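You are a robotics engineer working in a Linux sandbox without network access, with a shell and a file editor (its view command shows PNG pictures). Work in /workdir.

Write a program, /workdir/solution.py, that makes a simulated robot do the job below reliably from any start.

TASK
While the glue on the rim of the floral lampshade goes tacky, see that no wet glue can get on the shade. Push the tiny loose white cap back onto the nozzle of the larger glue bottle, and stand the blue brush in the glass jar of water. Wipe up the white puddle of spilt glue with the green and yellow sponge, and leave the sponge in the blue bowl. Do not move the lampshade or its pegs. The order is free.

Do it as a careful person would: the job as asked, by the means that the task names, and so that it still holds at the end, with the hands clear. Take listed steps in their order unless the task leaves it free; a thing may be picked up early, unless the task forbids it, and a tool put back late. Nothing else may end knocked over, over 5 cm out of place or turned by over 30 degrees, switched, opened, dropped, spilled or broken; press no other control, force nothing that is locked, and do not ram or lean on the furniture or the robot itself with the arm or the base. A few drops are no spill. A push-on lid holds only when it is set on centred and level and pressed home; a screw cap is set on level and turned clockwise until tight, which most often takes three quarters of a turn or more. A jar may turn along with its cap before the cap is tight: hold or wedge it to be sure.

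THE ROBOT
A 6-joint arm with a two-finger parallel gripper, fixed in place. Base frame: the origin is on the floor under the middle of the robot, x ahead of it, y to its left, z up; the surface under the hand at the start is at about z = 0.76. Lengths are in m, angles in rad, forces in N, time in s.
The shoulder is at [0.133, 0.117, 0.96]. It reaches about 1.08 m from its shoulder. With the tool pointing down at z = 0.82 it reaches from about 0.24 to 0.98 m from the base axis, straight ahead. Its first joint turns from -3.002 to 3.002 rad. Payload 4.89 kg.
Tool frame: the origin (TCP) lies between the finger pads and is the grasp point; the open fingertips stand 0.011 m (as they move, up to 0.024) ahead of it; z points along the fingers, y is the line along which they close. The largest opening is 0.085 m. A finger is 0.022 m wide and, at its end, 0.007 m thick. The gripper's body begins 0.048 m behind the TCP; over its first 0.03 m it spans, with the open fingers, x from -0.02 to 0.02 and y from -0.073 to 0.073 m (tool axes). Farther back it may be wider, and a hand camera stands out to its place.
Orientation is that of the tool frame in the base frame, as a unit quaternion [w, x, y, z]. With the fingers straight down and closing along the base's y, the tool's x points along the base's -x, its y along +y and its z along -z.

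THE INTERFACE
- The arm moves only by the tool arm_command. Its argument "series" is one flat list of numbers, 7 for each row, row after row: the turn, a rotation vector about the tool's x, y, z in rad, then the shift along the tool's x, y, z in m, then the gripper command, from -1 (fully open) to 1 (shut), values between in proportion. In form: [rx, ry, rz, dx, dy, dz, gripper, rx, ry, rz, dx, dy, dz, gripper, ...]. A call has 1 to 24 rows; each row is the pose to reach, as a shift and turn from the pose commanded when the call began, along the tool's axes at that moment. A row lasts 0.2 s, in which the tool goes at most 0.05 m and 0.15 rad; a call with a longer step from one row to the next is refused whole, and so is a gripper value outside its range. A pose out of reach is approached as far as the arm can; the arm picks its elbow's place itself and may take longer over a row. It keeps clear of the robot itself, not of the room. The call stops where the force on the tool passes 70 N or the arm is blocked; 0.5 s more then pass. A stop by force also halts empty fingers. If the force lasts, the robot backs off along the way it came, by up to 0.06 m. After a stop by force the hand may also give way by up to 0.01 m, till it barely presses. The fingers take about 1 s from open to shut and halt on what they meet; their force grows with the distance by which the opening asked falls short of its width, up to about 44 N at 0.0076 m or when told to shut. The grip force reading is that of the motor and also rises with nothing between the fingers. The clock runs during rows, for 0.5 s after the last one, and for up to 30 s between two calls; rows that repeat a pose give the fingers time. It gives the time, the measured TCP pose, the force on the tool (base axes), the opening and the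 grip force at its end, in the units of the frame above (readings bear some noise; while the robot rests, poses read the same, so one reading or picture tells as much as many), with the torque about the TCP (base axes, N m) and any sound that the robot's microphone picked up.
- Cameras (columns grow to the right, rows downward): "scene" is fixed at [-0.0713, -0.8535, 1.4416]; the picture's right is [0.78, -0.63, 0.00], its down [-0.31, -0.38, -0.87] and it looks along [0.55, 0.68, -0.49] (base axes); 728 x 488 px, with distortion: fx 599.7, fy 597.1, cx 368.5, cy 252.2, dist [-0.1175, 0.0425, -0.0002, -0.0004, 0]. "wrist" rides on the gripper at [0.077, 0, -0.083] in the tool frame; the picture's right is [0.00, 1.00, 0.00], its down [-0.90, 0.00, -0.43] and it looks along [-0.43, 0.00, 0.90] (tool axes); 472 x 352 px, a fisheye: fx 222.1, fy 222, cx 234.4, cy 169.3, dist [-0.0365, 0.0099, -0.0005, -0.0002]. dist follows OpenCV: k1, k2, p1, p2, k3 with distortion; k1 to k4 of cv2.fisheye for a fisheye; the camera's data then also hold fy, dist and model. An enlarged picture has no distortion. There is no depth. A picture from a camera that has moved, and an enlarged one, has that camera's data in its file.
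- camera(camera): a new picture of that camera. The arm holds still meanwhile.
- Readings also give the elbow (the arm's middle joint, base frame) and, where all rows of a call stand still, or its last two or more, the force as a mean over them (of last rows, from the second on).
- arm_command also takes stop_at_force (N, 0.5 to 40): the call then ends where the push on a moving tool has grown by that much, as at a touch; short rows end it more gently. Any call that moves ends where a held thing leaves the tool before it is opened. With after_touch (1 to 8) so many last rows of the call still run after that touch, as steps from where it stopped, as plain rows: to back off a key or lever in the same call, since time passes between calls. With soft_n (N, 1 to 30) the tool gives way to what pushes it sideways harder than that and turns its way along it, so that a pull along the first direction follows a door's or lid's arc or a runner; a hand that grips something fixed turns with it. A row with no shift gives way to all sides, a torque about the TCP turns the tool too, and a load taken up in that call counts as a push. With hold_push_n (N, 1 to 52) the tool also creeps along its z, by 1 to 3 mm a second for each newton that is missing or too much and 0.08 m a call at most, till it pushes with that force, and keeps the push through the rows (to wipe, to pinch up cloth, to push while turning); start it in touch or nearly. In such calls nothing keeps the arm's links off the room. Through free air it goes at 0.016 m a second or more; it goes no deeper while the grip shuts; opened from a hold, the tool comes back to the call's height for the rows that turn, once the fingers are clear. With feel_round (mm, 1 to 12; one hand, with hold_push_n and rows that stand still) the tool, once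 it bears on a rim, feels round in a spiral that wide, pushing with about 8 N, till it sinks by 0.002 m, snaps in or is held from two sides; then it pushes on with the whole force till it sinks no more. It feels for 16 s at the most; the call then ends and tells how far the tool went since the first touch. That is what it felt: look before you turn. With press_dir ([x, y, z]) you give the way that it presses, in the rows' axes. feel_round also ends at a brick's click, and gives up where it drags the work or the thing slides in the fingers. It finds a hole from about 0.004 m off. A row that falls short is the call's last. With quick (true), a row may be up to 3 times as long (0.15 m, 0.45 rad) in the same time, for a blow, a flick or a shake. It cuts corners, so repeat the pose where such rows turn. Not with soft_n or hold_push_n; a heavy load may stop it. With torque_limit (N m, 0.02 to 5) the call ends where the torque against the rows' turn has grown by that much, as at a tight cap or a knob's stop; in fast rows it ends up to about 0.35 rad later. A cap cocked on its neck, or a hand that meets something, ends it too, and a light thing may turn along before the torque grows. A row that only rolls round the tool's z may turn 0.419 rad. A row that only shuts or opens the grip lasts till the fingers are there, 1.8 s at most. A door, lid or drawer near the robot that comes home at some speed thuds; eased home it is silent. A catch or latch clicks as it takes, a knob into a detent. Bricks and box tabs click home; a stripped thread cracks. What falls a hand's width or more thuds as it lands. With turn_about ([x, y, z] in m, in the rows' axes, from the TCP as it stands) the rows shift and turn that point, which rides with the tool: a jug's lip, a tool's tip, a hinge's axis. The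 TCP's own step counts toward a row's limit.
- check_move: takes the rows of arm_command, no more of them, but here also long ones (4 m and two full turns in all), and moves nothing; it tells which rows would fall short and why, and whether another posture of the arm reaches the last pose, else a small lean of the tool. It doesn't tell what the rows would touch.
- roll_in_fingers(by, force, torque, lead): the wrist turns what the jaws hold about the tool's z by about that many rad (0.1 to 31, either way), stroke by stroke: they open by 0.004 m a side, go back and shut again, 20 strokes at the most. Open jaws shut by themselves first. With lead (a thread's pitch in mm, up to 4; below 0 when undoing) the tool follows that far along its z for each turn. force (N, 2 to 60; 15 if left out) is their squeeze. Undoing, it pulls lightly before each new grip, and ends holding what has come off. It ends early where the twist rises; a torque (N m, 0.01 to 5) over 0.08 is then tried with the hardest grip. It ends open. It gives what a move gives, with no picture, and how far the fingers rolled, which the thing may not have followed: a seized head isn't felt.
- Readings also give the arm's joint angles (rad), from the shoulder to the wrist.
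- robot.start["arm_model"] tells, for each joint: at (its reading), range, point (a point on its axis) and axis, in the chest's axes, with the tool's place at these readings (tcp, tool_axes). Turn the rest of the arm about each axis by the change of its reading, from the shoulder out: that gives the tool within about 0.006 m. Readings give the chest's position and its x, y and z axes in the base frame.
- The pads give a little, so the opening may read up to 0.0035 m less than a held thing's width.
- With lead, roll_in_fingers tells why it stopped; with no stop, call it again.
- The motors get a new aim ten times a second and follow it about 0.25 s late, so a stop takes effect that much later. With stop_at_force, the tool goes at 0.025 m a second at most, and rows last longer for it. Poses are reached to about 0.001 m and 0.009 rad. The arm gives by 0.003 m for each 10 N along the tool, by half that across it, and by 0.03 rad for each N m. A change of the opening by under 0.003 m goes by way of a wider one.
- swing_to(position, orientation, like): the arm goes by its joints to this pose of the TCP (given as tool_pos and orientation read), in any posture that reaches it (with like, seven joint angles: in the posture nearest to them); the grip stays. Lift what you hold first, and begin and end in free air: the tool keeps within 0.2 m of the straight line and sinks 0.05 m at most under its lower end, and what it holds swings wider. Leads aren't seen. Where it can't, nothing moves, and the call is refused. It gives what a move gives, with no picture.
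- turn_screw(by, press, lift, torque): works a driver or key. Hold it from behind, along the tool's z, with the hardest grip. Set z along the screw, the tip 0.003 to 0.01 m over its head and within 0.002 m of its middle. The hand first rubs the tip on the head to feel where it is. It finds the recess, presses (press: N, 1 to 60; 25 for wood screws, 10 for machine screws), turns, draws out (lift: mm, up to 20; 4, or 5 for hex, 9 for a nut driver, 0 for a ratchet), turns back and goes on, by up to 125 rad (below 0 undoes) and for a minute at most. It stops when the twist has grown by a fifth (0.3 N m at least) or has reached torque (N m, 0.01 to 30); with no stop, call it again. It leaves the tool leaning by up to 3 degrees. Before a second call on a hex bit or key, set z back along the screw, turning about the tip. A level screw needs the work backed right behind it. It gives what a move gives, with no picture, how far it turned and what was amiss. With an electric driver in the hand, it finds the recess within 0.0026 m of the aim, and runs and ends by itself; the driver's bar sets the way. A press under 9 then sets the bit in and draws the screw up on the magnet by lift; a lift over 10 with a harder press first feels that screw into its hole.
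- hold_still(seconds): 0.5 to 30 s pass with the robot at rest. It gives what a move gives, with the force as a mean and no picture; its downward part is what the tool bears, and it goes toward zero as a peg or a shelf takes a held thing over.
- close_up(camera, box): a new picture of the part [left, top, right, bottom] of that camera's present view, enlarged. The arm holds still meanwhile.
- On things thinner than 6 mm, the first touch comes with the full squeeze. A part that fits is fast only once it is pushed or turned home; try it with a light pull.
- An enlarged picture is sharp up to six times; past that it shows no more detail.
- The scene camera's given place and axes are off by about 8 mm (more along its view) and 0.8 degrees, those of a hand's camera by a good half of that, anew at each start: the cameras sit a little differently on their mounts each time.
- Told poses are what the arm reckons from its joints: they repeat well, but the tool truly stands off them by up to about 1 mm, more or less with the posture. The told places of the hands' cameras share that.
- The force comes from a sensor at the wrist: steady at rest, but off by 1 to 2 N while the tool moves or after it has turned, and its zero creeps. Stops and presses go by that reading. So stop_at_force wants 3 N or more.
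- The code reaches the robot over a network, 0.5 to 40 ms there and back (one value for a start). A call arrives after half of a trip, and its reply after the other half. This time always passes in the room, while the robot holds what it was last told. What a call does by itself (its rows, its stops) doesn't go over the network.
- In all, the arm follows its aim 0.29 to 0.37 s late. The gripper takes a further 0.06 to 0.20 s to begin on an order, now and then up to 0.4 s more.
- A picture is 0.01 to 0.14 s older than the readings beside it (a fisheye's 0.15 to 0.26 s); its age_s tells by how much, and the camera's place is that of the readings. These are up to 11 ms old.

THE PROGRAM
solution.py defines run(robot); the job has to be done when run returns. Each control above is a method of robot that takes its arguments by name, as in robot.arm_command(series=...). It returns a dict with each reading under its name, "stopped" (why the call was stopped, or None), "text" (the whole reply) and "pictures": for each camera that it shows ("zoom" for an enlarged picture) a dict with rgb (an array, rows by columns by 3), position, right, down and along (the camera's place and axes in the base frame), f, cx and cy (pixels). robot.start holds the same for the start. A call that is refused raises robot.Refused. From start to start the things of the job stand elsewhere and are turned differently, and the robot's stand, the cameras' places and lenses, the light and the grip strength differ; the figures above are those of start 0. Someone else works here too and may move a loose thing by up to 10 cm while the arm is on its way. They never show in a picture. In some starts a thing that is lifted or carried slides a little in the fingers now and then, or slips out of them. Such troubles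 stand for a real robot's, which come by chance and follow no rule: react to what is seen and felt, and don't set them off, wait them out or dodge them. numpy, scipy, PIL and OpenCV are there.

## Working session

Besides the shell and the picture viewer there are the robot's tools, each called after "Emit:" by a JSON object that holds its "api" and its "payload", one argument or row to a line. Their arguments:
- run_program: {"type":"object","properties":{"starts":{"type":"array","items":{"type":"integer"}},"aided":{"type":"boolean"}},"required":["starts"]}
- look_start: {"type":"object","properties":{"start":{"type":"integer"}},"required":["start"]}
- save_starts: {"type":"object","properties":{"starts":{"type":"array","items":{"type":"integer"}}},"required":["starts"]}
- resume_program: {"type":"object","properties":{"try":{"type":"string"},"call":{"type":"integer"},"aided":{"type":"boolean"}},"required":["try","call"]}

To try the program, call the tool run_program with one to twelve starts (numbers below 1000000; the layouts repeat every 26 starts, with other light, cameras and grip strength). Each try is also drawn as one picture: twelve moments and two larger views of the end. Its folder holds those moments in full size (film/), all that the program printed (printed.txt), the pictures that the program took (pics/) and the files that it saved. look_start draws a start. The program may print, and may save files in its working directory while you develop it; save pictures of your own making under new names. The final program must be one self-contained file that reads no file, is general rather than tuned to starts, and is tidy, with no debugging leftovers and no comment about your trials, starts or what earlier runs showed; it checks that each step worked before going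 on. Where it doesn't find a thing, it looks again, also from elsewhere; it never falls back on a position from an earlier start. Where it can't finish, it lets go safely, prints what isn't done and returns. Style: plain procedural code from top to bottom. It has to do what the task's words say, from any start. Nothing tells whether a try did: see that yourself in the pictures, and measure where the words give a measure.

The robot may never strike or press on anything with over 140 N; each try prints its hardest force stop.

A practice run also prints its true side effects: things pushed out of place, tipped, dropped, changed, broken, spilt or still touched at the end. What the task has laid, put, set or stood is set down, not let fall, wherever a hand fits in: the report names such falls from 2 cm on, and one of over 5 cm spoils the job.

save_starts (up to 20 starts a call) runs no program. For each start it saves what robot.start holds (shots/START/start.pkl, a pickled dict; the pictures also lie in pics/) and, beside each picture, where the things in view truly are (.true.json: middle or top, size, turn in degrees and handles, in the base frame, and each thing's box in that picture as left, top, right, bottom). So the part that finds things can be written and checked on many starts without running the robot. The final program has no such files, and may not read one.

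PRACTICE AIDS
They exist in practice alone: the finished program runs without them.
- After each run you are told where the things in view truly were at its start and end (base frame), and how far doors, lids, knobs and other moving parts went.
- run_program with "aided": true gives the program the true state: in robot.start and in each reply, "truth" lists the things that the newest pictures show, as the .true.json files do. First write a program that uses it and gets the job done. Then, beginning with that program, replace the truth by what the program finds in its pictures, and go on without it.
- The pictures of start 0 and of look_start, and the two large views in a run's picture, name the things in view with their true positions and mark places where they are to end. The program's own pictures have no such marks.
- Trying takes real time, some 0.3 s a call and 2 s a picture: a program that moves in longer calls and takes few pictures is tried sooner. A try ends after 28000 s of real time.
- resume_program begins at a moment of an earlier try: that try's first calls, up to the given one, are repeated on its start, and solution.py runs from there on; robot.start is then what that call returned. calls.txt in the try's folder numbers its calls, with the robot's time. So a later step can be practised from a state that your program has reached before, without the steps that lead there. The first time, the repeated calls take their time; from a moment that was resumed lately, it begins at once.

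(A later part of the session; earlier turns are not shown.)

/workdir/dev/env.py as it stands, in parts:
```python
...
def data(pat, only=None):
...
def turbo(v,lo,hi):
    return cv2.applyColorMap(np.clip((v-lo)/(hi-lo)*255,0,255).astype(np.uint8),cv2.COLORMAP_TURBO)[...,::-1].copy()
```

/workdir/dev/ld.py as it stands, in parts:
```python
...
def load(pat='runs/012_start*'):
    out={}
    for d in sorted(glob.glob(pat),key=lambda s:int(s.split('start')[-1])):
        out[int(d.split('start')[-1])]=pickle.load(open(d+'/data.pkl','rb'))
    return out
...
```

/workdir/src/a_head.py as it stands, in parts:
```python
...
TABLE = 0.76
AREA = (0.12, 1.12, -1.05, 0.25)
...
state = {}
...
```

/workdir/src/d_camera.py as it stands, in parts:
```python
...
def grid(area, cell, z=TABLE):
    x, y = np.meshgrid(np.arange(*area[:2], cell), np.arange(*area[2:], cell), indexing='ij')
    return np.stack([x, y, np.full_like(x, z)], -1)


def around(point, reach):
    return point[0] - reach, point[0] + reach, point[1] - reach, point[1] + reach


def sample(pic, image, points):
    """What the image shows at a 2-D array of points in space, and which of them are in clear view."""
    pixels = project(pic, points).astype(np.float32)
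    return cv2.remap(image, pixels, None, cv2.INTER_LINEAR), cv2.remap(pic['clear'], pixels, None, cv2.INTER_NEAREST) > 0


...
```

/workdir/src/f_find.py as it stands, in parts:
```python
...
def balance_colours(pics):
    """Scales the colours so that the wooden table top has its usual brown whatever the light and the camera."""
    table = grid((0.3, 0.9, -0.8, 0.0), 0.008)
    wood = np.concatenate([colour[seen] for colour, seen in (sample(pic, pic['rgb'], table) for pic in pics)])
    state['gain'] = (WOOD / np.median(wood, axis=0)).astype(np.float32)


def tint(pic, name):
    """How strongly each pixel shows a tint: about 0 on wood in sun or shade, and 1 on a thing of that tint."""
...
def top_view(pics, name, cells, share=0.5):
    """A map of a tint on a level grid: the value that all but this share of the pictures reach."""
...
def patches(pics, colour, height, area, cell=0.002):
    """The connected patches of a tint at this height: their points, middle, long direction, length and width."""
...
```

```bash
cd /workdir && cat src/k_jobs.py dev/hooks.py dev/env.py dev/build.sh
```

```text
# ---------------------------------------------------------------- taking and letting go

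def branches(yaw, period):
    """All the yaws that look the same as this one."""
    yaws = yaw + period * np.arange(-6, 7)
    return yaws[(yaws > YAWS[0]) & (yaws < YAWS[-1])]


def in_hand(thing, pose):
    """The thing's foot and axis in the tool frame, once the fingers have centred it."""
    frame = axes(pose)
    return {'at': ((thing['at'] - pose[..., :3])[..., None, :] @ frame)[..., 0, :] * (1, 0, 1),
            'axis': unit(thing['axis'] @ frame * (1, 0, 1))}


def upright_poses(held, place):
    """The poses that hold a thing upright with its foot at this place."""
    return pose_for(place, held['at'], YAWS, np.arctan2(held['axis'][0], -held['axis'][2]))


def close_on(robot, name, opening, least, most):
    """Grips the thing and checks by the width that it is between the fingers."""
    width = set_fingers(robot, opening)
    if not least < width < most:
        raise Setback(f'the fingers missed the {name}')
    state['held'] = dict(in_hand(things.pop(name), measured()[0]), name=name)


def let_go(robot, opening):
    set_fingers(robot, opening)
    state['held'] = None


# ---------------------------------------------------------------- the puddle

def plan_sponge_grasp(robot, lift):
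    sponge = things['sponge']
    poses = pose_for(sponge['at'] + 0.032 * UP, (0, 0, 0), branches(np.arctan2(*sponge['axis'][1::-1]), np.pi), 0.0)
    return choose(robot, poses, rate(poses, hand_spheres(WIDE), ['sponge'], lift), lift)


def take_sponge(robot):
    set_fingers(robot, WIDE)
    pose = hover_over(robot, 'sponge', plan_sponge_grasp, 0.10)
    move(robot, shifted(pose, 0.03 * UP))
    if touch(robot, pose, 6, 0.005):
        raise Setback('the fingers met something on their way down round the sponge')
    close_on(robot, 'sponge', 0.045, 0.0456, 0.055)
    move(robot, shifted(pose, 0.06 * UP))


def plan_wiping(robot, glue):
    """A loop of poses that rubs the sponge over as much of the glue as there is room for."""
    middle, loops, costs = np.r_[glue[:, :2].mean(0), TABLE + 0.031], [], []
    spots = combinations(np.arange(-0.072, 0.073, 0.008), np.arange(-0.072, 0.073, 0.008), (0,))
    for yaw in YAWS[::2]:
        frame = axes(np.array([0, 0, 0, yaw, 0]))
        local = ((glue - middle) @ frame)[:, :2]
        centre, half = (local.max(0) + local.min(0)) / 2, np.maximum(np.ptp(local, axis=0) / 2 - (0.032, 0.010), (0.004, 0.02))
        corners = centre + half * np.array([(0, 0), (1, -1), (1, 1), (-1, 1), (-1, -1), (0, 0)])
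        wanted = np.concatenate([np.linspace(a, b, 12) for a, b in zip(corners, corners[1:])])
        gaps = clearance(pose_for(middle + spots @ frame.T, (0, 0, 0), np.full(len(spots), yaw), 0.0), tool_spheres(), down=True)
        free = gaps > 0.008
        if free.any():
            apart, nearest = cKDTree(spots[free, :2]).query(wanted)
            path = np.where(apart[:, None] < 0.006, wanted, spots[free, :2][nearest])
            missed = cKDTree(path / (0.04, 0.024)).query(local / (0.04, 0.024), p=np.inf)[0] > 1
            loops.append(pose_for(middle + path @ frame[:, :2].T, (0, 0, 0), np.full(len(path), yaw), 0.0))
            costs.append(60 * missed.mean() - 100 * min(gaps[free][nearest].min(), 0.025))
    if not loops:
        raise Setback('there is no room for the sponge at the puddle')
    first = choose(robot, np.array([loop[0] for loop in loops]), np.array(costs), 0.05)
    return next(loop for loop in loops if np.array_equal(loop[0], first))


def rub(robot, glue, times):
    """Sets the sponge on the glue, lets it soak, and rubs it round slowly under a light push."""
    loop = plan_wiping(robot, glue)
    travel(robot, shifted(loop[0], 0.05 * UP))
    move(robot, shifted(loop[0], 0.028 * UP))
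    if not touch(robot, shifted(loop[0], -0.006 * UP), 3):
        raise Setback('the sponge did not meet the table')
    loop[:, 2] = max(state['pose'][2] - 0.006, TABLE + 0.026)
    move(robot, loop[0], 0.002)
    note(robot.hold_still(seconds=4))
    lengths = np.r_[0, np.cumsum(np.linalg.norm(np.diff(loop, axis=0), axis=1))]
    even = np.column_stack([np.interp(np.arange(0, lengths[-1], 0.004), lengths, part) for part in loop.T])
    stopped = follow(robot, np.tile(even, (times, 1)))
    if stopped:
        raise Setback(f'the wiping ended early: {stopped}')
    move(robot, shifted(state['pose'], 0.06 * UP), 0.02)


def glue_left(robot):
    """The pale specks and smears on the wood where the puddle was."""
    puddle = things['puddle']
    zoom = enlarge(robot, look_at(robot, 'puddle', puddle['at'], 0.28), puddle['glue'], 0.035)
    cells = grid(around(puddle['at'], 0.11), 0.001)
    pale, seen = sample(zoom, tint(zoom, 'pale'), cells)
    near = cKDTree(puddle['glue']).query(cells, distance_upper_bound=0.03)[0] < 0.025
    near &= seen & (state['clutter'].query(cells, distance_upper_bound=0.02)[0] > 0.015)
    return cells[near & (cv2.GaussianBlur(pale, (0, 0), 0.8) > np.percentile(pale[near], 30) + 0.3)]


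def plan_sponge_release(robot, lift):
    poses = pose_for(things['bowl']['at'] + 0.036 * UP, (0, 0, 0), YAWS, 0.0)
    return choose(robot, poses, rate(poses, hand_spheres(0.07), ['bowl'], lift), lift)


def wipe_puddle(robot):
    take_sponge(robot)
    if not state.get('wiped'):
        rub(robot, things['puddle']['glue'], 3)
        for _ in range(4):
            glue = glue_left(robot)
            if len(glue) < 6:
                break
            rub(robot, glue, 2)
        state['wiped'] = True
    pose = hover_over(robot, 'bowl', plan_sponge_release, 0.075)
    move(robot, shifted(pose, 0.045 * UP))
    touch(robot, shifted(pose, -0.006 * UP), 3, 0.005)
    let_go(robot, 0.07)
    move(robot, shifted(pose, 0.08 * UP))


# ---------------------------------------------------------------- the cap and the brush

def destination(name):
    """Where the foot of the cap or of the brush is to end, and the thing that takes it."""
    holder, height = ('bottle', 0.159) if name == 'cap' else ('jar', 0.005)
    return things[holder]['at'] + height * UP, holder


def plan_pinch(robot, name, lift):
    """A grasp of the cap or the brush that leaves room for the hand both here and where the thing is to go."""
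    thing, (place, holder) = things[name], destination(name)
    if thing['axis'][2] > 0.5:
        yaw, tilt, along = combinations(YAWS, np.radians(np.arange(-30, 31, 10)), (0,)).T
        bite, floor, costs = np.array([0, 0, 0.018]), 0.003, 3 * np.abs(tilt)
    else:
        yaws = branches(np.arctan2(*thing['axis'][1::-1]), np.pi)
        yaw, tilt, along = combinations(yaws, np.radians([-50, -40, -30, -20, 10, 20, 30, 40, 50]), PINCHED_AT[name]).T
        bite, floor = np.outer(np.sign(tilt), (-0.009, 0, 0)) + (0, 0, 0.022), 0.001
        costs = 2 * np.abs(tilt - 0.7) + 30 * np.abs(along - PINCHED_AT[name][0])
    poses = pose_for(thing['at'] + np.outer(along, thing['axis']), bite, yaw, tilt)
    poses[:, 2] = TABLE + floor + 0.024 * np.cos(tilt) + 0.011 * np.abs(np.sin(tilt))
    costs += rate(poses, hand_spheres(state['opening']), [name], lift)
    later = {}
    for i in np.flatnonzero(np.isfinite(costs)):
        held = in_hand(thing, poses[i])
        kind = tuple(np.round(np.r_[held['at'], held['axis']], 3))
        if kind not in later:
            ends = upright_poses(held, place)
            room = rate(ends, hand_spheres(0.03), [name] + [holder] * (name == 'cap'), RAISED_BY[name])
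            later[kind] = room.min() if abs(ends[0, 4]) < 1.45 else np.inf
        costs[i] += later[kind]
    return choose(robot, poses, costs, lift)


def pinch(robot, name, least, most):
    set_fingers(robot, 0.036)
    pose = hover_over(robot, name, lambda robot, lift: plan_pinch(robot, name, lift), 0.07)
    upright = things[name]['axis'][2] > 0.5
    move(robot, shifted(pose, (0.03 if upright else 0.014) * UP))
    if touch(robot, shifted(pose, (0 if upright else -0.005) * UP), 4, 0.004 if upright else 0.002):
        if state['pose'][2] > pose[2] + 0.003:
            raise Setback(f'the fingers met something on their way down round the {name}')
        pose[2] = state['pose'][2] + 0.001
    move(robot, pose)
    close_on(robot, name, 0.0, least, most)
    move(robot, shifted(pose, 0.06 * UP), 0.03)


def plan_delivery(robot, lift):
    held = state['held']
    place, holder = destination(held['name'])
    poses = upright_poses(held, place)
    return choose(robot, poses, rate(poses, hand_spheres(0.03), [holder] * (holder == 'bottle'), lift), lift)


def cap_bottle(robot):
    if not measure(robot, 'bottle'):
        search(robot, 'bottle')
    pinch(robot, 'cap', 0.011, 0.018)
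    pose = hover_over(robot, 'bottle', plan_delivery, RAISED_BY['cap'])
    move(robot, shifted(pose, 0.028 * UP))
    note(robot.hold_still(seconds=0.5))
    pose = shifted(pose, (state['pose'] - measured()[0])[:3] * (1, 1, 0))
    move(robot, shifted(pose, 0.028 * UP))
    state['heard'] = ''
    if touch(robot, shifted(pose, -0.004 * UP), 4, 0.002) and state['pose'][2] > pose[2] + 0.008:
        raise Setback('the cap met the nozzle off centre')
    touch(robot, shifted(pose, -0.014 * UP), 22, 0.001)
    move(robot, shifted(pose, 0.0 * UP))
    let_go(robot, 0.03)
    move(robot, shifted(pose, 0.06 * UP))
    if 'snap' not in state['heard']:
        raise Setback('the cap did not snap home')


def stand_brush(robot):
    pinch(robot, 'brush', 0.004, 0.011)
    pose = hover_over(robot, 'jar', plan_delivery, RAISED_BY['brush'])
    move(robot, shifted(pose, 0.025 * UP), 0.015)
    if touch(robot, shifted(pose, -0.006 * UP), 3, 0.002):
        move(robot, shifted(state['pose'], 0.001 * UP))
    let_go(robot, 0.03)
    move(robot, shifted(state['pose'], -0.07 * axes(pose)[:, 2]), 0.02)


def run(robot):
    state.update(arm=measure_arm(robot.start), reply=robot.start, pose=np.zeros(5), opening=WIDE, heard='',
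                 mount=np.zeros(6), held=None)
    state['pose'], state['frame'] = measured()
    move(robot, np.r_[state['pose'][:2], 1.16, 0, 0])
    pics = look_over_table(robot)
    calibrate(pics)
    pics = [prepare(pic) for pic in pics]
    balance_colours(pics)
    state['raised'] = raised_points(pics)
    for name in ('bottle', 'jar', 'bowl', 'sponge', 'brush', 'cap', 'puddle'):
        for guess in spot(pics, name)[:1]:
            things[name] = guess
    map_obstacles(pics)
    for job in (wipe_puddle, cap_bottle, stand_brush):
        try:
            job(robot)
        except Setback as setback:
            print(job.__name__, setback)
            let_go(robot, 0.06)
            move(robot, shifted(state['pose'], 0.08 * UP))


# ======================= development hooks (not part of the final program)
import pickle as _pickle, time as _time, traceback as _tb
_TN = {'bowl': 'water bowl', 'jar': 'brush jar', 'bottle': 'large glue bottle', 'cap': 'nozzle cap', 'sponge': 'sponge', 'brush': 'glue brush'}
_D = {'truth': {}, 'records': [], 'pics': [], 'last': {}, 'inhand': None}
_LOG = open('log.txt', 'w')
def _log(*a):
    print('%6.1f' % state['reply'].get('t', 0), *a, file=_LOG, flush=True)
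def _r(v, k=1000): return np.round(np.asarray(v, float) * k, 1).tolist()
def _slim(p): return {k: v for k, v in p.items() if k in ('position', 'right', 'down', 'along', 'f', 'cx', 'cy', 'fy', 'dist', 'model', 'rgb', 'pose', 'hand')}
class _Robot:
    def __init__(s, r): s._r = r; s.start = r.start; s.Refused = r.Refused; s.n = 0
    def __getattr__(s, n):
        f = getattr(s._r, n)
        def g(**k):
            r = f(**k); s.n += 1
            if n == 'arm_command':
                _log('  #%d rows %d' % (s.n, len(k['series']) // 7), r['tool_pos'], 'F', r['contact_force'], 'w', r['grip_width'], 'gf', r['gripper_force'], (r['stopped'] or '')[:150], r.get('heard') or '')
            for t in r.get('truth') or []:
                _D['truth'][t['name']] = t
                c = np.array(t['centre']); held = state.get('held')
                if held and _TN[held['name']] == t['name']:
                    if 'tool_pos' in r and n == 'hold_still':
                        R = Rotation.from_quat(np.roll(r['orientation'], -1)).as_matrix()
                        _log('    in hand', t['name'], _r(R.T @ (c - r['tool_pos'])), 'tilt', t.get('tilt'), 'yaw', t.get('yaw'))
                    _D['last'].pop(t['name'], None); continue
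                if t['name'] in _TN.values() or t['name'] in ('tucking tool', 'double-sided tape roll', 'floral lampshade', 'lampshade kit box'):
                    o = _D['last'].get(t['name'])
                    if o is None or np.linalg.norm(o - c) > 0.0025:
                        if o is not None: _log('    MOVED', t['name'], o.tolist(), '->', t['centre'], 'yaw', t.get('yaw'), 'tilt', t.get('tilt'), 'call', s.n, n)
                        _D['last'][t['name']] = c
            return r
        return g
def _err(name):
    t = _D['truth'].get(_TN.get(name)); th = things.get(name)
    if not t or not th: return ''
    mid = th['at'] + (SHAPES[name][-1][0] / 2 * th['axis'] if name in ('cap', 'brush') else 0)
    return 'err %s' % _r((mid - t['centre'])[:2])
_refine = refine
def refine(zooms, name, *a, **k):
    before = dict(things[name]); state['fits'] = None; t = _time.process_time()
    ok = _refine(zooms, name, *a, **k)
    _log('refine', name, len(zooms), ok, None if state['fits'] is None else np.round(state['fits'], 2), _err(name), 'pose', np.round(state['pose'], 2).tolist(), 'cpu %.1f' % (_time.process_time() - t))
    _D['records'].append(dict(name=name, zooms=[_slim(z) for z in zooms], before=before, after=dict(things[name]), ok=ok, truth=dict(_D['truth']), held=state['held'] and dict(state['held'])))
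    return ok
def _wrap(fn, show=None):
    f = globals()[fn]
    def g(*a, **k):
        t = _time.process_time()
        _log('>', fn, *[x for x in a if isinstance(x, (str, int, float))])
        r = f(*a, **k)
        if show: _log('<', fn, show(r), 'cpu %.1f' % (_time.process_time() - t))
        return r
    globals()[fn] = g
for _f in ('search', 'measure', 'rub', 'wipe_puddle', 'cap_bottle', 'stand_brush', 'close_on', 'let_go'): _wrap(_f)
_wrap('glue_left', len)
_wrap('choose', lambda p: '%s gap %s' % (np.round(p, 3).tolist(), ''))
_wrap('calibrate', lambda e: '%s res %.2f' % (_r(state['mount']), e * 1000))
_map = map_obstacles
def map_obstacles(pics):
    _map(pics); _D['pics'] = [_slim(p) for p in pics]; _D['truth0'] = dict(_D['truth'])
    _log('things', {n: (round(float(t['score']), 2), _err(n)) for n, t in things.items()})
_run = run
def run(robot):
    try:
        _run(_Robot(robot))
    except Exception:
        print(_tb.format_exc()[-600:]); _log(_tb.format_exc())
    _pickle.dump(dict(start=robot.start, pics=_D['pics'], truth=_D.get('truth0'), records=_D['records'], mount=state['mount'], gain=state.get('gain')), open('data.pkl', 'wb'))
"""exec this: loads src parts, gives data(pattern) generator with calibrated pics"""
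import glob, pickle, os, time, sys
sys.path.insert(0,'/workdir/dev')
from ld import grid as sheet
for _f in sorted(glob.glob('/workdir/src/*.py')): exec(compile(open(_f).read(),_f,'exec'))
def data(pat, only=None):
    for d in sorted(glob.glob(pat),key=lambda s:int(s.split('start')[-1])):
        s=int(d.split('start')[-1])
        if only and s not in only: continue
        D=pickle.load(open(d+'/data.pkl','rb')); state.clear(); things.clear(); state['held']=None
        state['arm']=measure_arm(D['start'])
        for p in D['pics']:
            if 'pose' not in p:
                R=p['R']; p['pose']=np.r_[p['p'],np.arctan2(-R[0,1],R[1,1]),np.arctan2(R[2,0],-R[2,2])]; p['width']=0.085
            if 'hand' not in p: p['hand']=hand_spheres(p['width'])[:-2]
        if 'mount' in D: state['mount']=D['mount']
        elif os.path.exists(d+'/mount.npy'): state['mount']=np.load(d+'/mount.npy')
        else:
            state['mount']=np.zeros(6); t=time.time(); e=calibrate([prepare(p) for p in D['pics']]); np.save(d+'/mount.npy',state['mount'])
            print('calibrated',s,np.round(state['mount']*1000,1),'%.2f'%(e*1000),'%.1fs'%(time.time()-t))
        for p in D['pics']: prepare(p)
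        yield s,D
def turbo(v,lo,hi):
    return cv2.applyColorMap(np.clip((v-lo)/(hi-lo)*255,0,255).astype(np.uint8),cv2.COLORMAP_TURBO)[...,::-1].copy()
#!/bin/bash
# dev/build.sh [final]
cd /workdir
cat src/*.py > solution.py
[ "$1" = final ] || cat dev/hooks.py >> solution.py
python3 -m py_compile solution.py && wc -l solution.py
```

```bash
cd /workdir; ls runs/015_start0 runs/015_start0/pics | head -100; cat dev/mont.py dev/ld.py; nproc; free -g
```

```text
runs/015_start0:
calls.txt
data.pkl
film
film.png
log.txt
pics
printed.txt
solution.py

runs/015_start0/pics:
000_scene.json
000_scene.png
000_wrist.json
000_wrist.png
004_wrist.json
004_wrist.png
008_wrist.json
008_wrist.png
011_wrist.json
011_wrist.png
015_wrist.json
015_wrist.png
018_wrist.json
018_wrist.png
022_wrist.json
022_wrist.png
025_wrist.json
025_wrist.png
028_wrist.json
028_wrist.png
032_wrist.json
032_wrist.png
035_wrist.json
035_wrist.png
039_wrist.json
039_wrist.png
042_wrist.json
042_wrist.png
046_wrist.json
046_wrist.png
049_wrist.json
049_wrist.png
053_wrist.json
053_wrist.png
056_wrist.json
056_wrist.png
059_wrist.json
059_wrist.png
063_wrist.json
063_wrist.png
066_wrist.json
066_wrist.png
070_wrist.json
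070_wrist.png
073_wrist.json
073_wrist.png
077_wrist.json
077_wrist.png
080_wrist.json
080_wrist.png
084_wrist.json
084_wrist.png
088_wrist.json
088_wrist.png
091_wrist.json
091_wrist.png
095_wrist.json
095_wrist.png
098_wrist.json
098_wrist.png
103_wrist.json
103_wrist.png
104_zoom.json
104_zoom.png
137_wrist.json
137_wrist.png
138_zoom.json
138_zoom.png
159_wrist.json
159_wrist.png
160_zoom.json
160_zoom.png
178_wrist.json
178_wrist.png
179_zoom.json
179_zoom.png
199_wrist.json
199_wrist.png
200_zoom.json
200_zoom.png
219_wrist.json
219_wrist.png
220_zoom.json
220_zoom.png
232_wrist.json
232_wrist.png
233_zoom.json
233_zoom.png
237_wrist.json
import sys, cv2, numpy as np, glob
out=sys.argv[1]; cols=int(sys.argv[2]); size=int(sys.argv[3]); files=sys.argv[4:]
ims=[]
for f in files:
    im=cv2.imread(f); s=size/max(im.shape[:2]); im=cv2.resize(im,None,fx=s,fy=s,interpolation=cv2.INTER_AREA if s<1 else cv2.INTER_CUBIC)
    ims.append((im,f))
H=max(i.shape[0] for i,_ in ims)
o=[]
for im,f in ims:
    c=np.zeros((H,size,3),np.uint8); c[:im.shape[0],:im.shape[1]]=im[:H,:size]
    p=f.split('/'); cv2.putText(c,(p[1] if len(p)>2 else '')+' '+p[-1][:-4],(3,12),0,0.4,(0,255,255),1); o.append(c)
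while len(o)%cols: o.append(np.zeros_like(o[0]))
cv2.imwrite(out,np.vstack([np.hstack(o[i:i+cols]) for i in range(0,len(o),cols)]))
import pickle, glob, numpy as np, cv2
def load(pat='runs/012_start*'):
    out={}
    for d in sorted(glob.glob(pat),key=lambda s:int(s.split('start')[-1])):
        out[int(d.split('start')[-1])]=pickle.load(open(d+'/data.pkl','rb'))
    return out
def grid(ims,cols,path,scale=1):
    ims=[i if i.ndim==3 else cv2.cvtColor(i,cv2.COLOR_GRAY2RGB) for i in ims]
    H=max(i.shape[0] for i in ims); W=max(i.shape[1] for i in ims)
    ims=[np.pad(i,((0,H-i.shape[0]),(0,W-i.shape[1]),(0,0))) for i in ims]
    while len(ims)%cols: ims.append(np.zeros_like(ims[0]))
    im=np.vstack([np.hstack(ims[i:i+cols]) for i in range(0,len(ims),cols)])
    if scale!=1: im=cv2.resize(im,None,fx=scale,fy=scale,interpolation=cv2.INTER_AREA)
    cv2.imwrite(path,im[:,:,::-1])

def ready(pat='runs/012_start*', mounts='dev/mounts.pkl'):
    import vis, os
    M = pickle.load(open(mounts,'rb')) if os.path.exists(mounts) else {}
    for s,d in load(pat).items():
        vis.S['mount']=M.get(s,np.zeros(6)); vis.S['slack']=0.004 if s in M else 0.008
        for p in d['pics']:
            p.update(tcp=p['p'],axes=p['R'],width=p.get('width',0.085)); p['gray']=cv2.cvtColor(p['rgb'],cv2.COLOR_RGB2GRAY).astype(np.float32); p['clear']=vis.clear_view(p)
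        if s not in M:
            vis.calibrate(d['pics']); M[s]=vis.S['mount'].copy(); pickle.dump(M,open(mounts,'wb')); vis.S['slack']=0.004
            for p in d['pics']: p['clear']=vis.clear_view(p)
        yield s,d
2
               total        used        free      shared  buff/cache   available
Mem:               3           0           3           0           0           3
Swap:              0           0           0
```

View /workdir/start0/pics/000_scene.png

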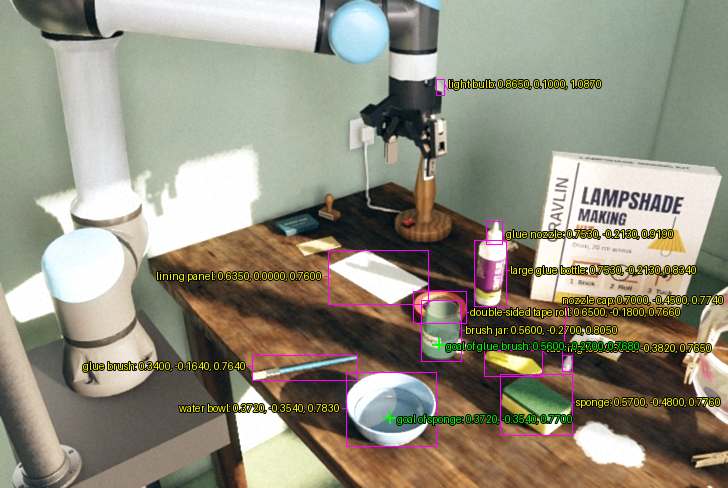

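```bash
cd /workdir && ls runs/015_start0/pics/*zoom.png | xargs -n1 basename | tr '\n' ' '; python3 dev/mont.py dev/m.png 3 480 runs/015_start0/pics/{104,138,160,178,179,200,220,233}_zoom.png 2>/dev/null || python3 dev/mont.py dev/m.png 3 480 runs/015_start0/pics/{138,160,179,200,220,233}_zoom.png; cat runs/015_start0/printed.txt | tail -30
```

```text
104_zoom.png 138_zoom.png 160_zoom.png 179_zoom.png 200_zoom.png 220_zoom.png 233_zoom.png 238_zoom.png 244_zoom.png 257_zoom.png 276_zoom.png 290_zoom.png 
```

View /workdir/dev/m.png

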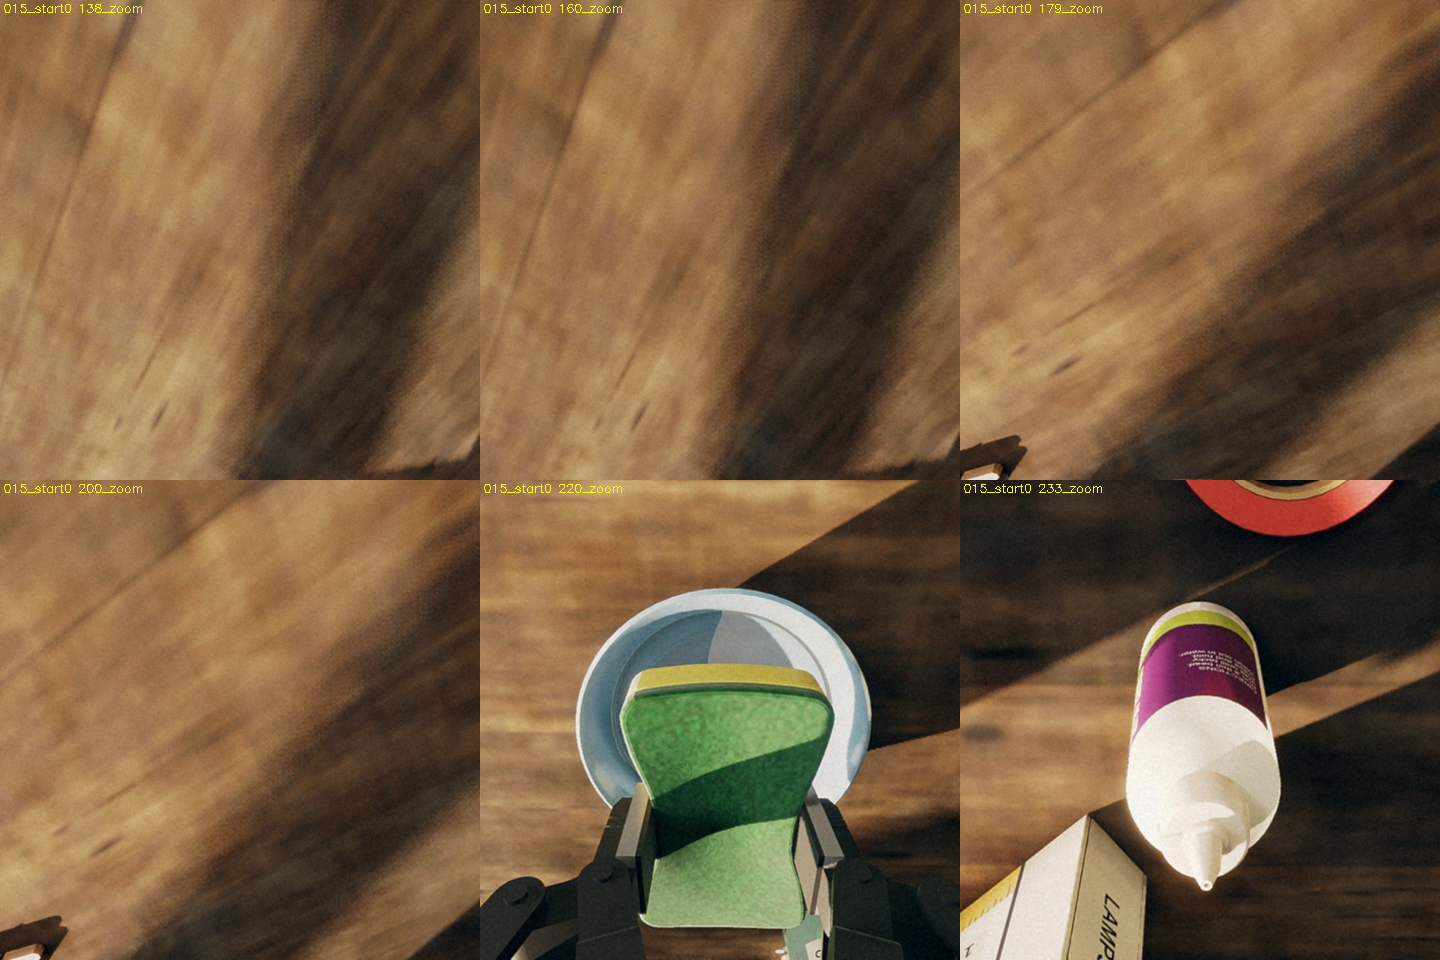

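```bash
cd /workdir && for d in runs/00[3-9]* runs/01[01]* runs/014*; do echo $d $(ls $d/pics | grep -c zoom.png) $(grep -ci 'spong' $d/solution.py) $(ls $d/pics | grep zoom.png | tr '\n' ' '); done; ls runs/015_start0/film
```

```text
runs/003_start0 0 0
runs/004_start0 7 0 003_zoom.png 004_zoom.png 005_zoom.png 009_zoom.png 013_zoom.png 014_zoom.png 018_zoom.png
runs/005_start0 5 0 006_zoom.png 010_zoom.png 016_zoom.png 035_zoom.png 040_zoom.png
runs/006_start0 4 1 015_zoom.png 026_zoom.png 036_zoom.png 047_zoom.png
runs/007_start0 6 0 030_zoom.png 040_zoom.png 050_zoom.png 062_zoom.png 074_zoom.png 086_zoom.png
runs/008_start0 2 0 002_zoom.png 005_zoom.png
runs/009_start0 2 0 019_zoom.png 034_zoom.png
runs/010_start104 1 0 027_zoom.png
runs/010_start26 1 0 023_zoom.png
runs/010_start52 1 0 027_zoom.png
runs/010_start78 1 0 027_zoom.png
runs/011_start52 1 0 015_zoom.png
runs/014_start0 0 23
00_0s.png
01_16s.png
02_39s.png
03_56s.png
04_75s.png
05_132s.png
06_164s.png
07_207s.png
08_250s.png
09_296s.png
10_373s.png
11_432s.png
```

```bash
cd /workdir && python3 dev/mont.py dev/m.png 3 480 runs/006_start0/pics/*_zoom.png runs/015_start0/film/{10_373s,11_432s}.png; sed -n 1,80p runs/006_start0/solution.py | tail -45
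```

```text
def sync():
    S['cp'], S['cR'] = S['p'].copy(), S['R'].copy()

def project(pic, P):
    d = np.asarray(P, float) - pic['position']
    x, y, z = d @ pic['right'], d @ pic['down'], d @ pic['along']
    k = pic.get('dist')
    if pic.get('model') == 'fisheye':
        r = np.hypot(x, y) + 1e-12
        t = np.arctan2(r, z)
        td = t * (1 + k[0]*t**2 + k[1]*t**4 + k[2]*t**6 + k[3]*t**8)
        a, b = x / r * td, y / r * td
    else:
        a, b = x / z, y / z
        if k is not None:
            r2 = a*a + b*b
            s = 1 + k[0]*r2 + k[1]*r2*r2 + k[4]*r2**3
            a, b = a*s + 2*k[2]*a*b + k[3]*(r2+2*a*a), b*s + k[2]*(r2+2*b*b) + 2*k[3]*a*b
    return np.stack([pic['cx'] + pic['f']*a, pic['cy'] + pic.get('fy', pic['f'])*b], -1)

def zoom(robot, pic, P, half):
    u, v = project(pic, P)
    H, W = pic['rgb'].shape[:2]
    box = [max(0, u-half*1.34), max(0, v-half), min(W, u+half*1.34), min(H, v+half)]
    r = robot.close_up(camera='wrist', box=[float(b) for b in box])
    return r['pictures']['zoom']

def grip(robot, g, n=1):
    S['g'] = g
    return note(robot.arm_command(series=[0, 0, 0, 0, 0, 0, float(g)] * n))

def show(tag, r):
    print(tag, 't', r['t'], r['tool_pos'], r['orientation'], 'F', r['contact_force'], 'T', r['wrist_torque'], 'w', r['grip_width'], 'gf', r['gripper_force'], r['stopped'], {k: r[k] for k in r if k not in ('stopped', 'text', 't', 'tool_pos', 'orientation', 'contact_force', 'wrist_torque', 'grip_width', 'gripper_force', 'joint angles', 'elbow', "joints allow a turn about the tool's z of", 'chest position', 'chest axes', 'truth', 'pictures')} or '')
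    return r

def truth(r, name):
    for t in r.get('truth') or []:
        if t['name'] == name: return t

def opening(w):
    return 1 - 2 * w / 0.0853

def peek(robot, P):
    p = S['cp'].copy()
    move(robot, [p[0], p[1], 0.9])
```

View /workdir/dev/m.png

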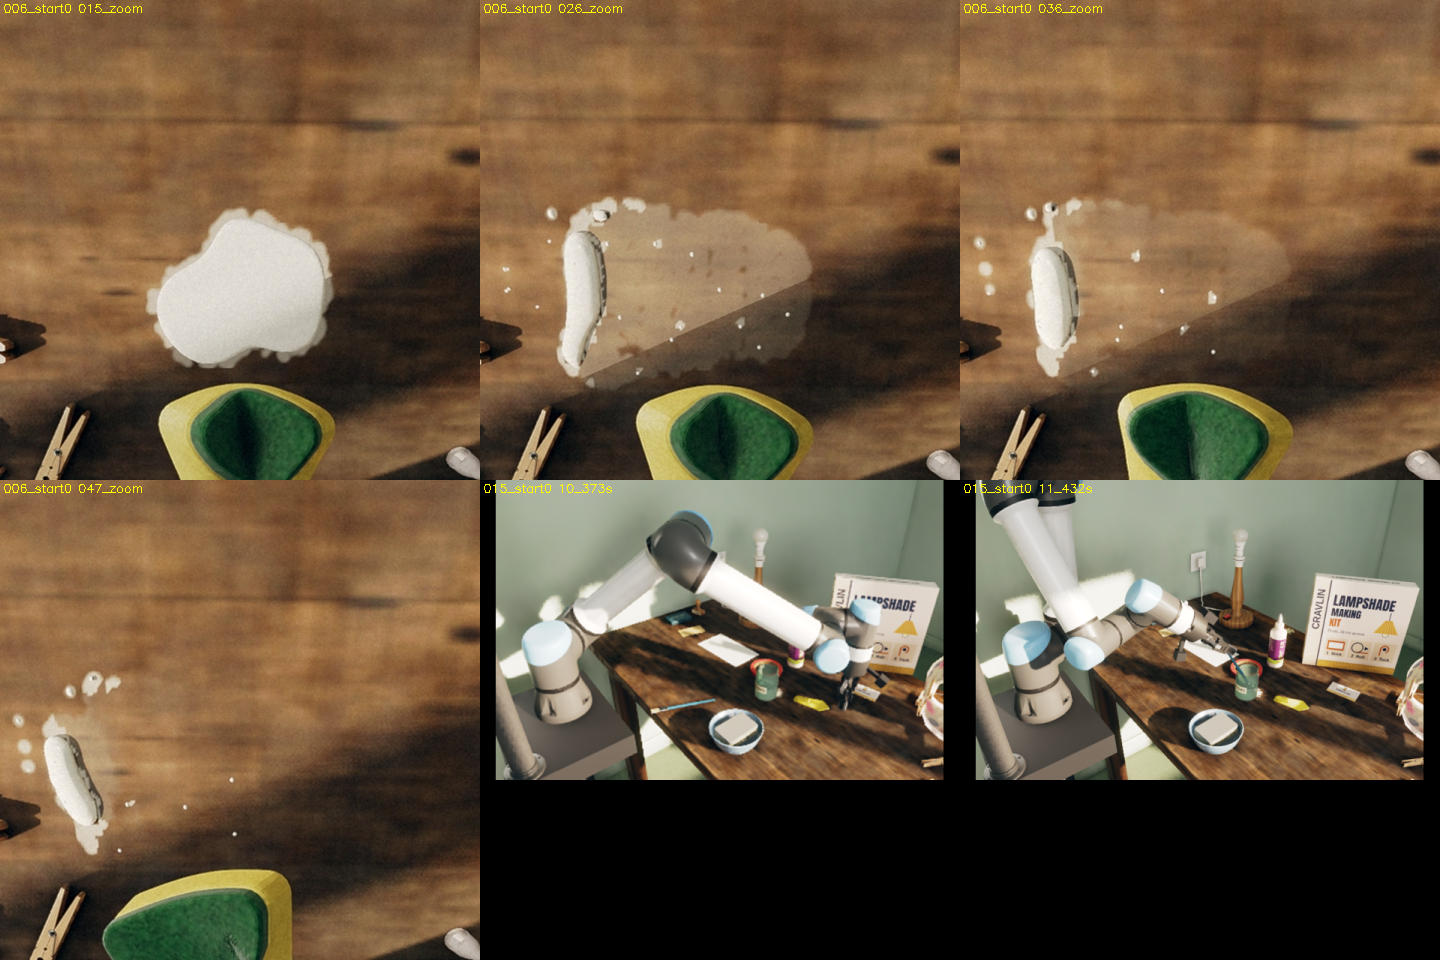

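```bash
cd /workdir && cat > dev/t8.py <<'E'
exec(open('dev/env.py').read())
D=pickle.load(open('runs/015_start0/data.pkl','rb')); state['gain']=D['gain']; print(D['gain'])
ims=[]
for f in ['006_start0/pics/026','006_start0/pics/047','015_start0/pics/138','015_start0/pics/179']:
    rgb=cv2.imread('runs/'+f+'_zoom.png')[...,::-1].copy(); print(rgb.shape)
    rgb=cv2.resize(rgb,None,fx=400/rgb.shape[1],fy=400/rgb.shape[1],interpolation=cv2.INTER_AREA)
    p={'rgb':rgb}; v=tint(p,'pale')
    th=v-cv2.medianBlur(np.clip(v*60+60,0,255).astype(np.uint8),41)/60+1
    print(f,np.percentile(v,[30,99,99.9,100]).round(2),np.percentile(th,[30,99,99.9,100]).round(2))
    ims.append(np.vstack([turbo(v,-0.3,1.2),turbo(th,-0.3,1.2)]))
e=cv2.imread('runs/015_start0/film/11_432s.png')[...,::-1]; print(e.shape)
h,w=e.shape[:2]; c=e[int(h*.68):int(h*.98),int(w*.42):int(w*.66)]
ims.append(cv2.resize(c,None,fx=400/c.shape[1],fy=400/c.shape[1],interpolation=cv2.INTER_CUBIC))
sheet(ims,5,'dev/m.png',0.8)
E
python3 dev/t8.py; cat runs/010_start52/printed.txt | cut -c1-260 | tail -14
```

```text
[0.942029  0.9622642 0.9714286]
(472, 472, 3)
006_start0/pics/026 [-0.33  1.77  2.02  2.09] [-0.02  0.86  1.48  2.22]
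(472, 472, 3)
006_start0/pics/047 [-0.34  1.51  2.06  2.19] [-0.02  0.96  1.68  2.18]
(472, 472, 3)
015_start0/pics/138 [-0.22  0.13  0.31  0.59] [-0.02  0.14  0.25  0.44]
(472, 472, 3)
015_start0/pics/179 [-0.29  0.09  0.21  1.76] [-0.01  0.14  0.29  1.9 ]
(400, 640, 3)
0.0035 0.0 {'centre': [0.7, -0.45, 0.774], 'tilt': 0} {'centre': [0.753, -0.213, 0.919], 'tilt': 0}
touch t 14.4 [0.7563, -0.2156, 0.9644] F [0.3, -0.3, 1.9] w 0.0 gf 22.4 stopped in row 8: the force on the tool  
{'centre': [0.7, -0.45, 0.774], 'tilt': 0} {'centre': [0.753, -0.213, 0.919], 'tilt': 0}
press t 15.3 [0.7563, -0.2156, 0.9643] F [0.4, 0.2, 5.3] w 0.0 gf 22.0  
press t 16.1 [0.7564, -0.2156, 0.9642] F [-0.3, 0.4, 8.6] w 0.0 gf 22.1  
press t 17.0 [0.7565, -0.2157, 0.9642] F [-0.6, 0.7, 12.2] w 0.0 gf 22.0  
press t 17.9 [0.7561, -0.2158, 0.9641] F [0.5, 0.9, 16.0] w 0.0 gf 22.5  
press t 18.7 [0.7565, -0.2158, 0.964] F [-0.7, 1.3, 19.1] w 0.0 gf 21.7  
press t 19.6 [0.7563, -0.2159, 0.964] F [0.1, 1.4, 22.9] w 0.0 gf 21.9  
press t 20.4 [0.7565, -0.216, 0.9639] F [-0.5, 1.7, 26.9] w 0.0 gf 22.0  
{'centre': [0.7, -0.45, 0.774], 'tilt': 0} {'centre': [0.753, -0.213, 0.919], 'tilt': 0}
{'centre': [0.7, -0.45, 0.774], 'tilt': 0} {'centre': [0.753, -0.212, 0.919], 'tilt': 0}
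```

View /workdir/dev/m.png

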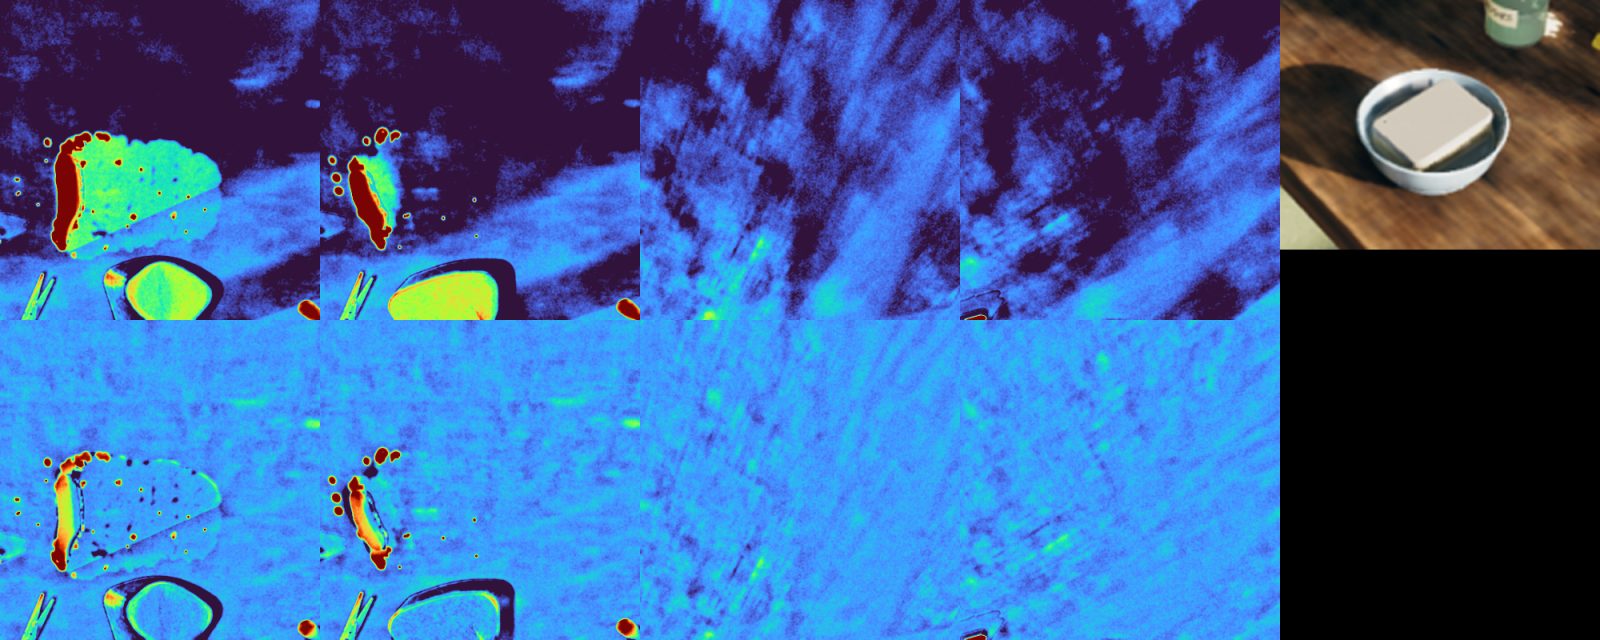

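```bash
cd /workdir && cat > dev/t9.py <<'E'
exec(open('dev/env.py').read())
for pat in ('runs/012_start*','runs/013_start*','runs/015_start*'):
  for s,D in data(pat):
    pics=D['pics']; balance_colours(pics)
    out=[]
    for patch in patches(pics,'white',0.0,AREA):
        if not 0.002<patch['area']<0.02: continue
        cells=grid(around(patch['at'],patch['length']/2+0.03),0.002)
        far=cKDTree(patch['points']).query(cells)[0]
        white=top_view(pics,'white',cells,0.2)[far<0.001].mean()
        ring=(far>0.008)&(far<0.022)
        other=np.maximum(top_view(pics,'pale',cells,0.7),top_view(pics,'gaudy',cells,0.7))
        wood=(other[ring]<0.5).mean()
        hull=cv2.contourArea(cv2.convexHull(patch['points'][:,:2].astype(np.float32)))
        rnd=hull/((patch['length']-0.002)*(patch['width']-0.002))
        if patch['length']<2*patch['width']: out.append((round(white*wood,2),np.round(patch['at'][:2],2).tolist(),round(patch['area']*1e4),round(float(white),2),round(float(wood),2),round(rnd,2)))
    print(s,*[str(o).replace('np.float64','').replace('np.float32','') for o in sorted(out,reverse=True)[:3]])
E
python3 dev/t9.py
```

```text
1 ((0.93), [0.6, 0.19], 38, 0.93, 1.0, 0.85) ((0.86), [0.6, -0.6], 64, 0.96, 0.89, 0.78) ((0.8), [0.81, -0.45], 36, 0.8, 1.0, 0.95)
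4 ((0.95), [0.6, 0.14], 39, 0.95, 1.0, 0.85) ((0.28), [0.88, -0.85], 139, 0.52, 0.54, 0.69) ((0.02), [0.96, -0.77], 69, 0.2, 0.11, 0.81)
5 ((0.88), [0.65, -0.56], 62, 0.95, 0.93, 0.77) ((0.72), [0.65, 0.23], 25, 0.9, 0.8, 0.83) ((0.65), [0.86, -0.4], 29, 0.65, 1.0, 0.95)
8 ((0.93), [0.65, 0.19], 39, 0.93, 1.0, 0.85) ((0.73), [0.86, -0.45], 36, 0.73, 1.0, 0.95) ((nan), [0.99, -0.83], 126, nan, 0.48, 0.69)
10 ((0.93), [0.6, 0.14], 40, 0.93, 1.0, 0.86) ((0.82), [0.6, -0.65], 66, 0.95, 0.86, 0.78) ((0.77), [0.81, -0.49], 39, 0.77, 1.0, 0.95)
12 ((nan), [0.14, 0.22], 21, nan, 0.5, 0.68) ((nan), [0.6, -0.6], 65, nan, 1.0, 0.79) ((0.93), [0.6, 0.19], 38, 0.93, 1.0, 0.86)
20 ((nan), [0.14, 0.22], 22, nan, 0.41, 0.69) ((0.97), [0.6, -0.6], 65, 0.97, 1.0, 0.79) ((0.95), [0.6, 0.19], 40, 0.95, 1.0, 0.85)
24 ((0.95), [0.55, 0.14], 41, 0.95, 1.0, 0.85) ((0.85), [0.76, -0.49], 39, 0.85, 1.0, 0.96) ((0.84), [0.55, -0.65], 66, 0.96, 0.88, 0.78)
25 ((0.91), [0.65, 0.14], 38, 0.91, 1.0, 0.86) ((0.8), [0.65, -0.65], 64, 0.95, 0.83, 0.79) ((0.47), [0.16, 0.22], 30, 0.96, 0.49, 0.57)
28 ((0.93), [0.65, 0.14], 39, 0.93, 1.0, 0.86) ((0.76), [0.86, -0.5], 38, 0.78, 0.98, 0.96) ((0.3), [0.95, -0.84], 103, 0.5, 0.59, 0.74)
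43 ((0.87), [0.65, -0.56], 60, 0.94, 0.92, 0.78) ((0.19), [0.98, -0.79], 124, 0.36, 0.52, 0.76)
48 ((0.92), [0.6, 0.19], 37, 0.92, 1.0, 0.84) ((0.85), [0.6, -0.6], 64, 0.95, 0.9, 0.79) ((0.45), [0.14, 0.21], 21, 0.98, 0.46, 0.68)
1 ((0.9), [0.6, 0.19], 36, 0.9, 1.0, 0.86) ((0.86), [0.6, -0.6], 63, 0.96, 0.9, 0.77) ((0.72), [0.81, -0.44], 34, 0.72, 1.0, 0.96)
4 ((0.86), [0.6, -0.65], 63, 0.95, 0.9, 0.78) ((nan), [0.6, 0.14], 38, nan, 1.0, 0.85) ((0.6), [0.94, -0.92], 25, 0.86, 0.7, 0.67)
5 ((nan), [0.14, 0.22], 20, nan, 0.41, 0.68) ((nan), [0.65, -0.56], 61, nan, 0.92, 0.78) ((0.26), [0.99, -0.77], 143, 0.52, 0.51, 0.75)
8 ((0.84), [0.64, -0.6], 63, 0.95, 0.89, 0.77) ((nan), [0.65, 0.19], 38, nan, 1.0, 0.86) ((0.74), [0.86, -0.44], 35, 0.74, 1.0, 0.96)
25 ((nan), [0.16, 0.21], 29, nan, 0.4, 0.56) ((0.88), [0.65, 0.14], 37, 0.88, 1.0, 0.85) ((0.84), [0.65, -0.65], 63, 0.95, 0.89, 0.77)
48 ((0.85), [0.6, -0.61], 63, 0.94, 0.9, 0.78) ((0.31), [0.14, 0.21], 23, 0.93, 0.34, 0.7) ((nan), [0.6, 0.19], 37, nan, 1.0, 0.86)
0 ((nan), [0.14, 0.22], 24, nan, 0.35, 0.73) ((0.84), [0.6, -0.6], 61, 0.93, 0.91, 0.78) ((0.62), [0.81, -0.44], 32, 0.62, 1.0, 0.95)/workdir/dev/t9.py:10: RuntimeWarning: Mean of empty slice.
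  white=top_view(pics,'white',cells,0.2)[far<0.001].mean()
numpy/_core/_methods.py:144: RuntimeWarning: invalid value encountered in divide
  ret = ret.dtype.type(ret / rcount)
```

```bash
cd /workdir && cat > dev/t9b.py <<'E'
exec(open('dev/env.py').read())
ims=[]
for pat,only in (('runs/012_start*',(4,8,28)),('runs/015_start*',None)):
  for s,D in data(pat,only):
    pics=D['pics']; balance_colours(pics)
    cells=grid(AREA,0.002)
    L=[]
    for p in pics:
        c,seen=sample(p,p['rgb'],cells); steep=np.linalg.norm(cells[...,:2]-p['position'][:2],axis=-1)<1.3*(p['position'][2]-TABLE)
        L.append(np.where((seen&steep)[...,None],c,np.nan).astype(np.float32))
    m=np.nan_to_num(np.nanmedian(L,axis=0)).astype(np.uint8)
    w=top_view(pics,'white',cells)>0.5
    cs,_=cv2.findContours(w.astype(np.uint8),cv2.RETR_LIST,cv2.CHAIN_APPROX_NONE); m=m.copy(); cv2.drawContours(m,cs,-1,(255,0,0),1)
    ims.append(m)
sheet(ims,2,'dev/m.png')
E
python3 dev/t9b.py 2>/dev/null
```

```text
(no output)
```

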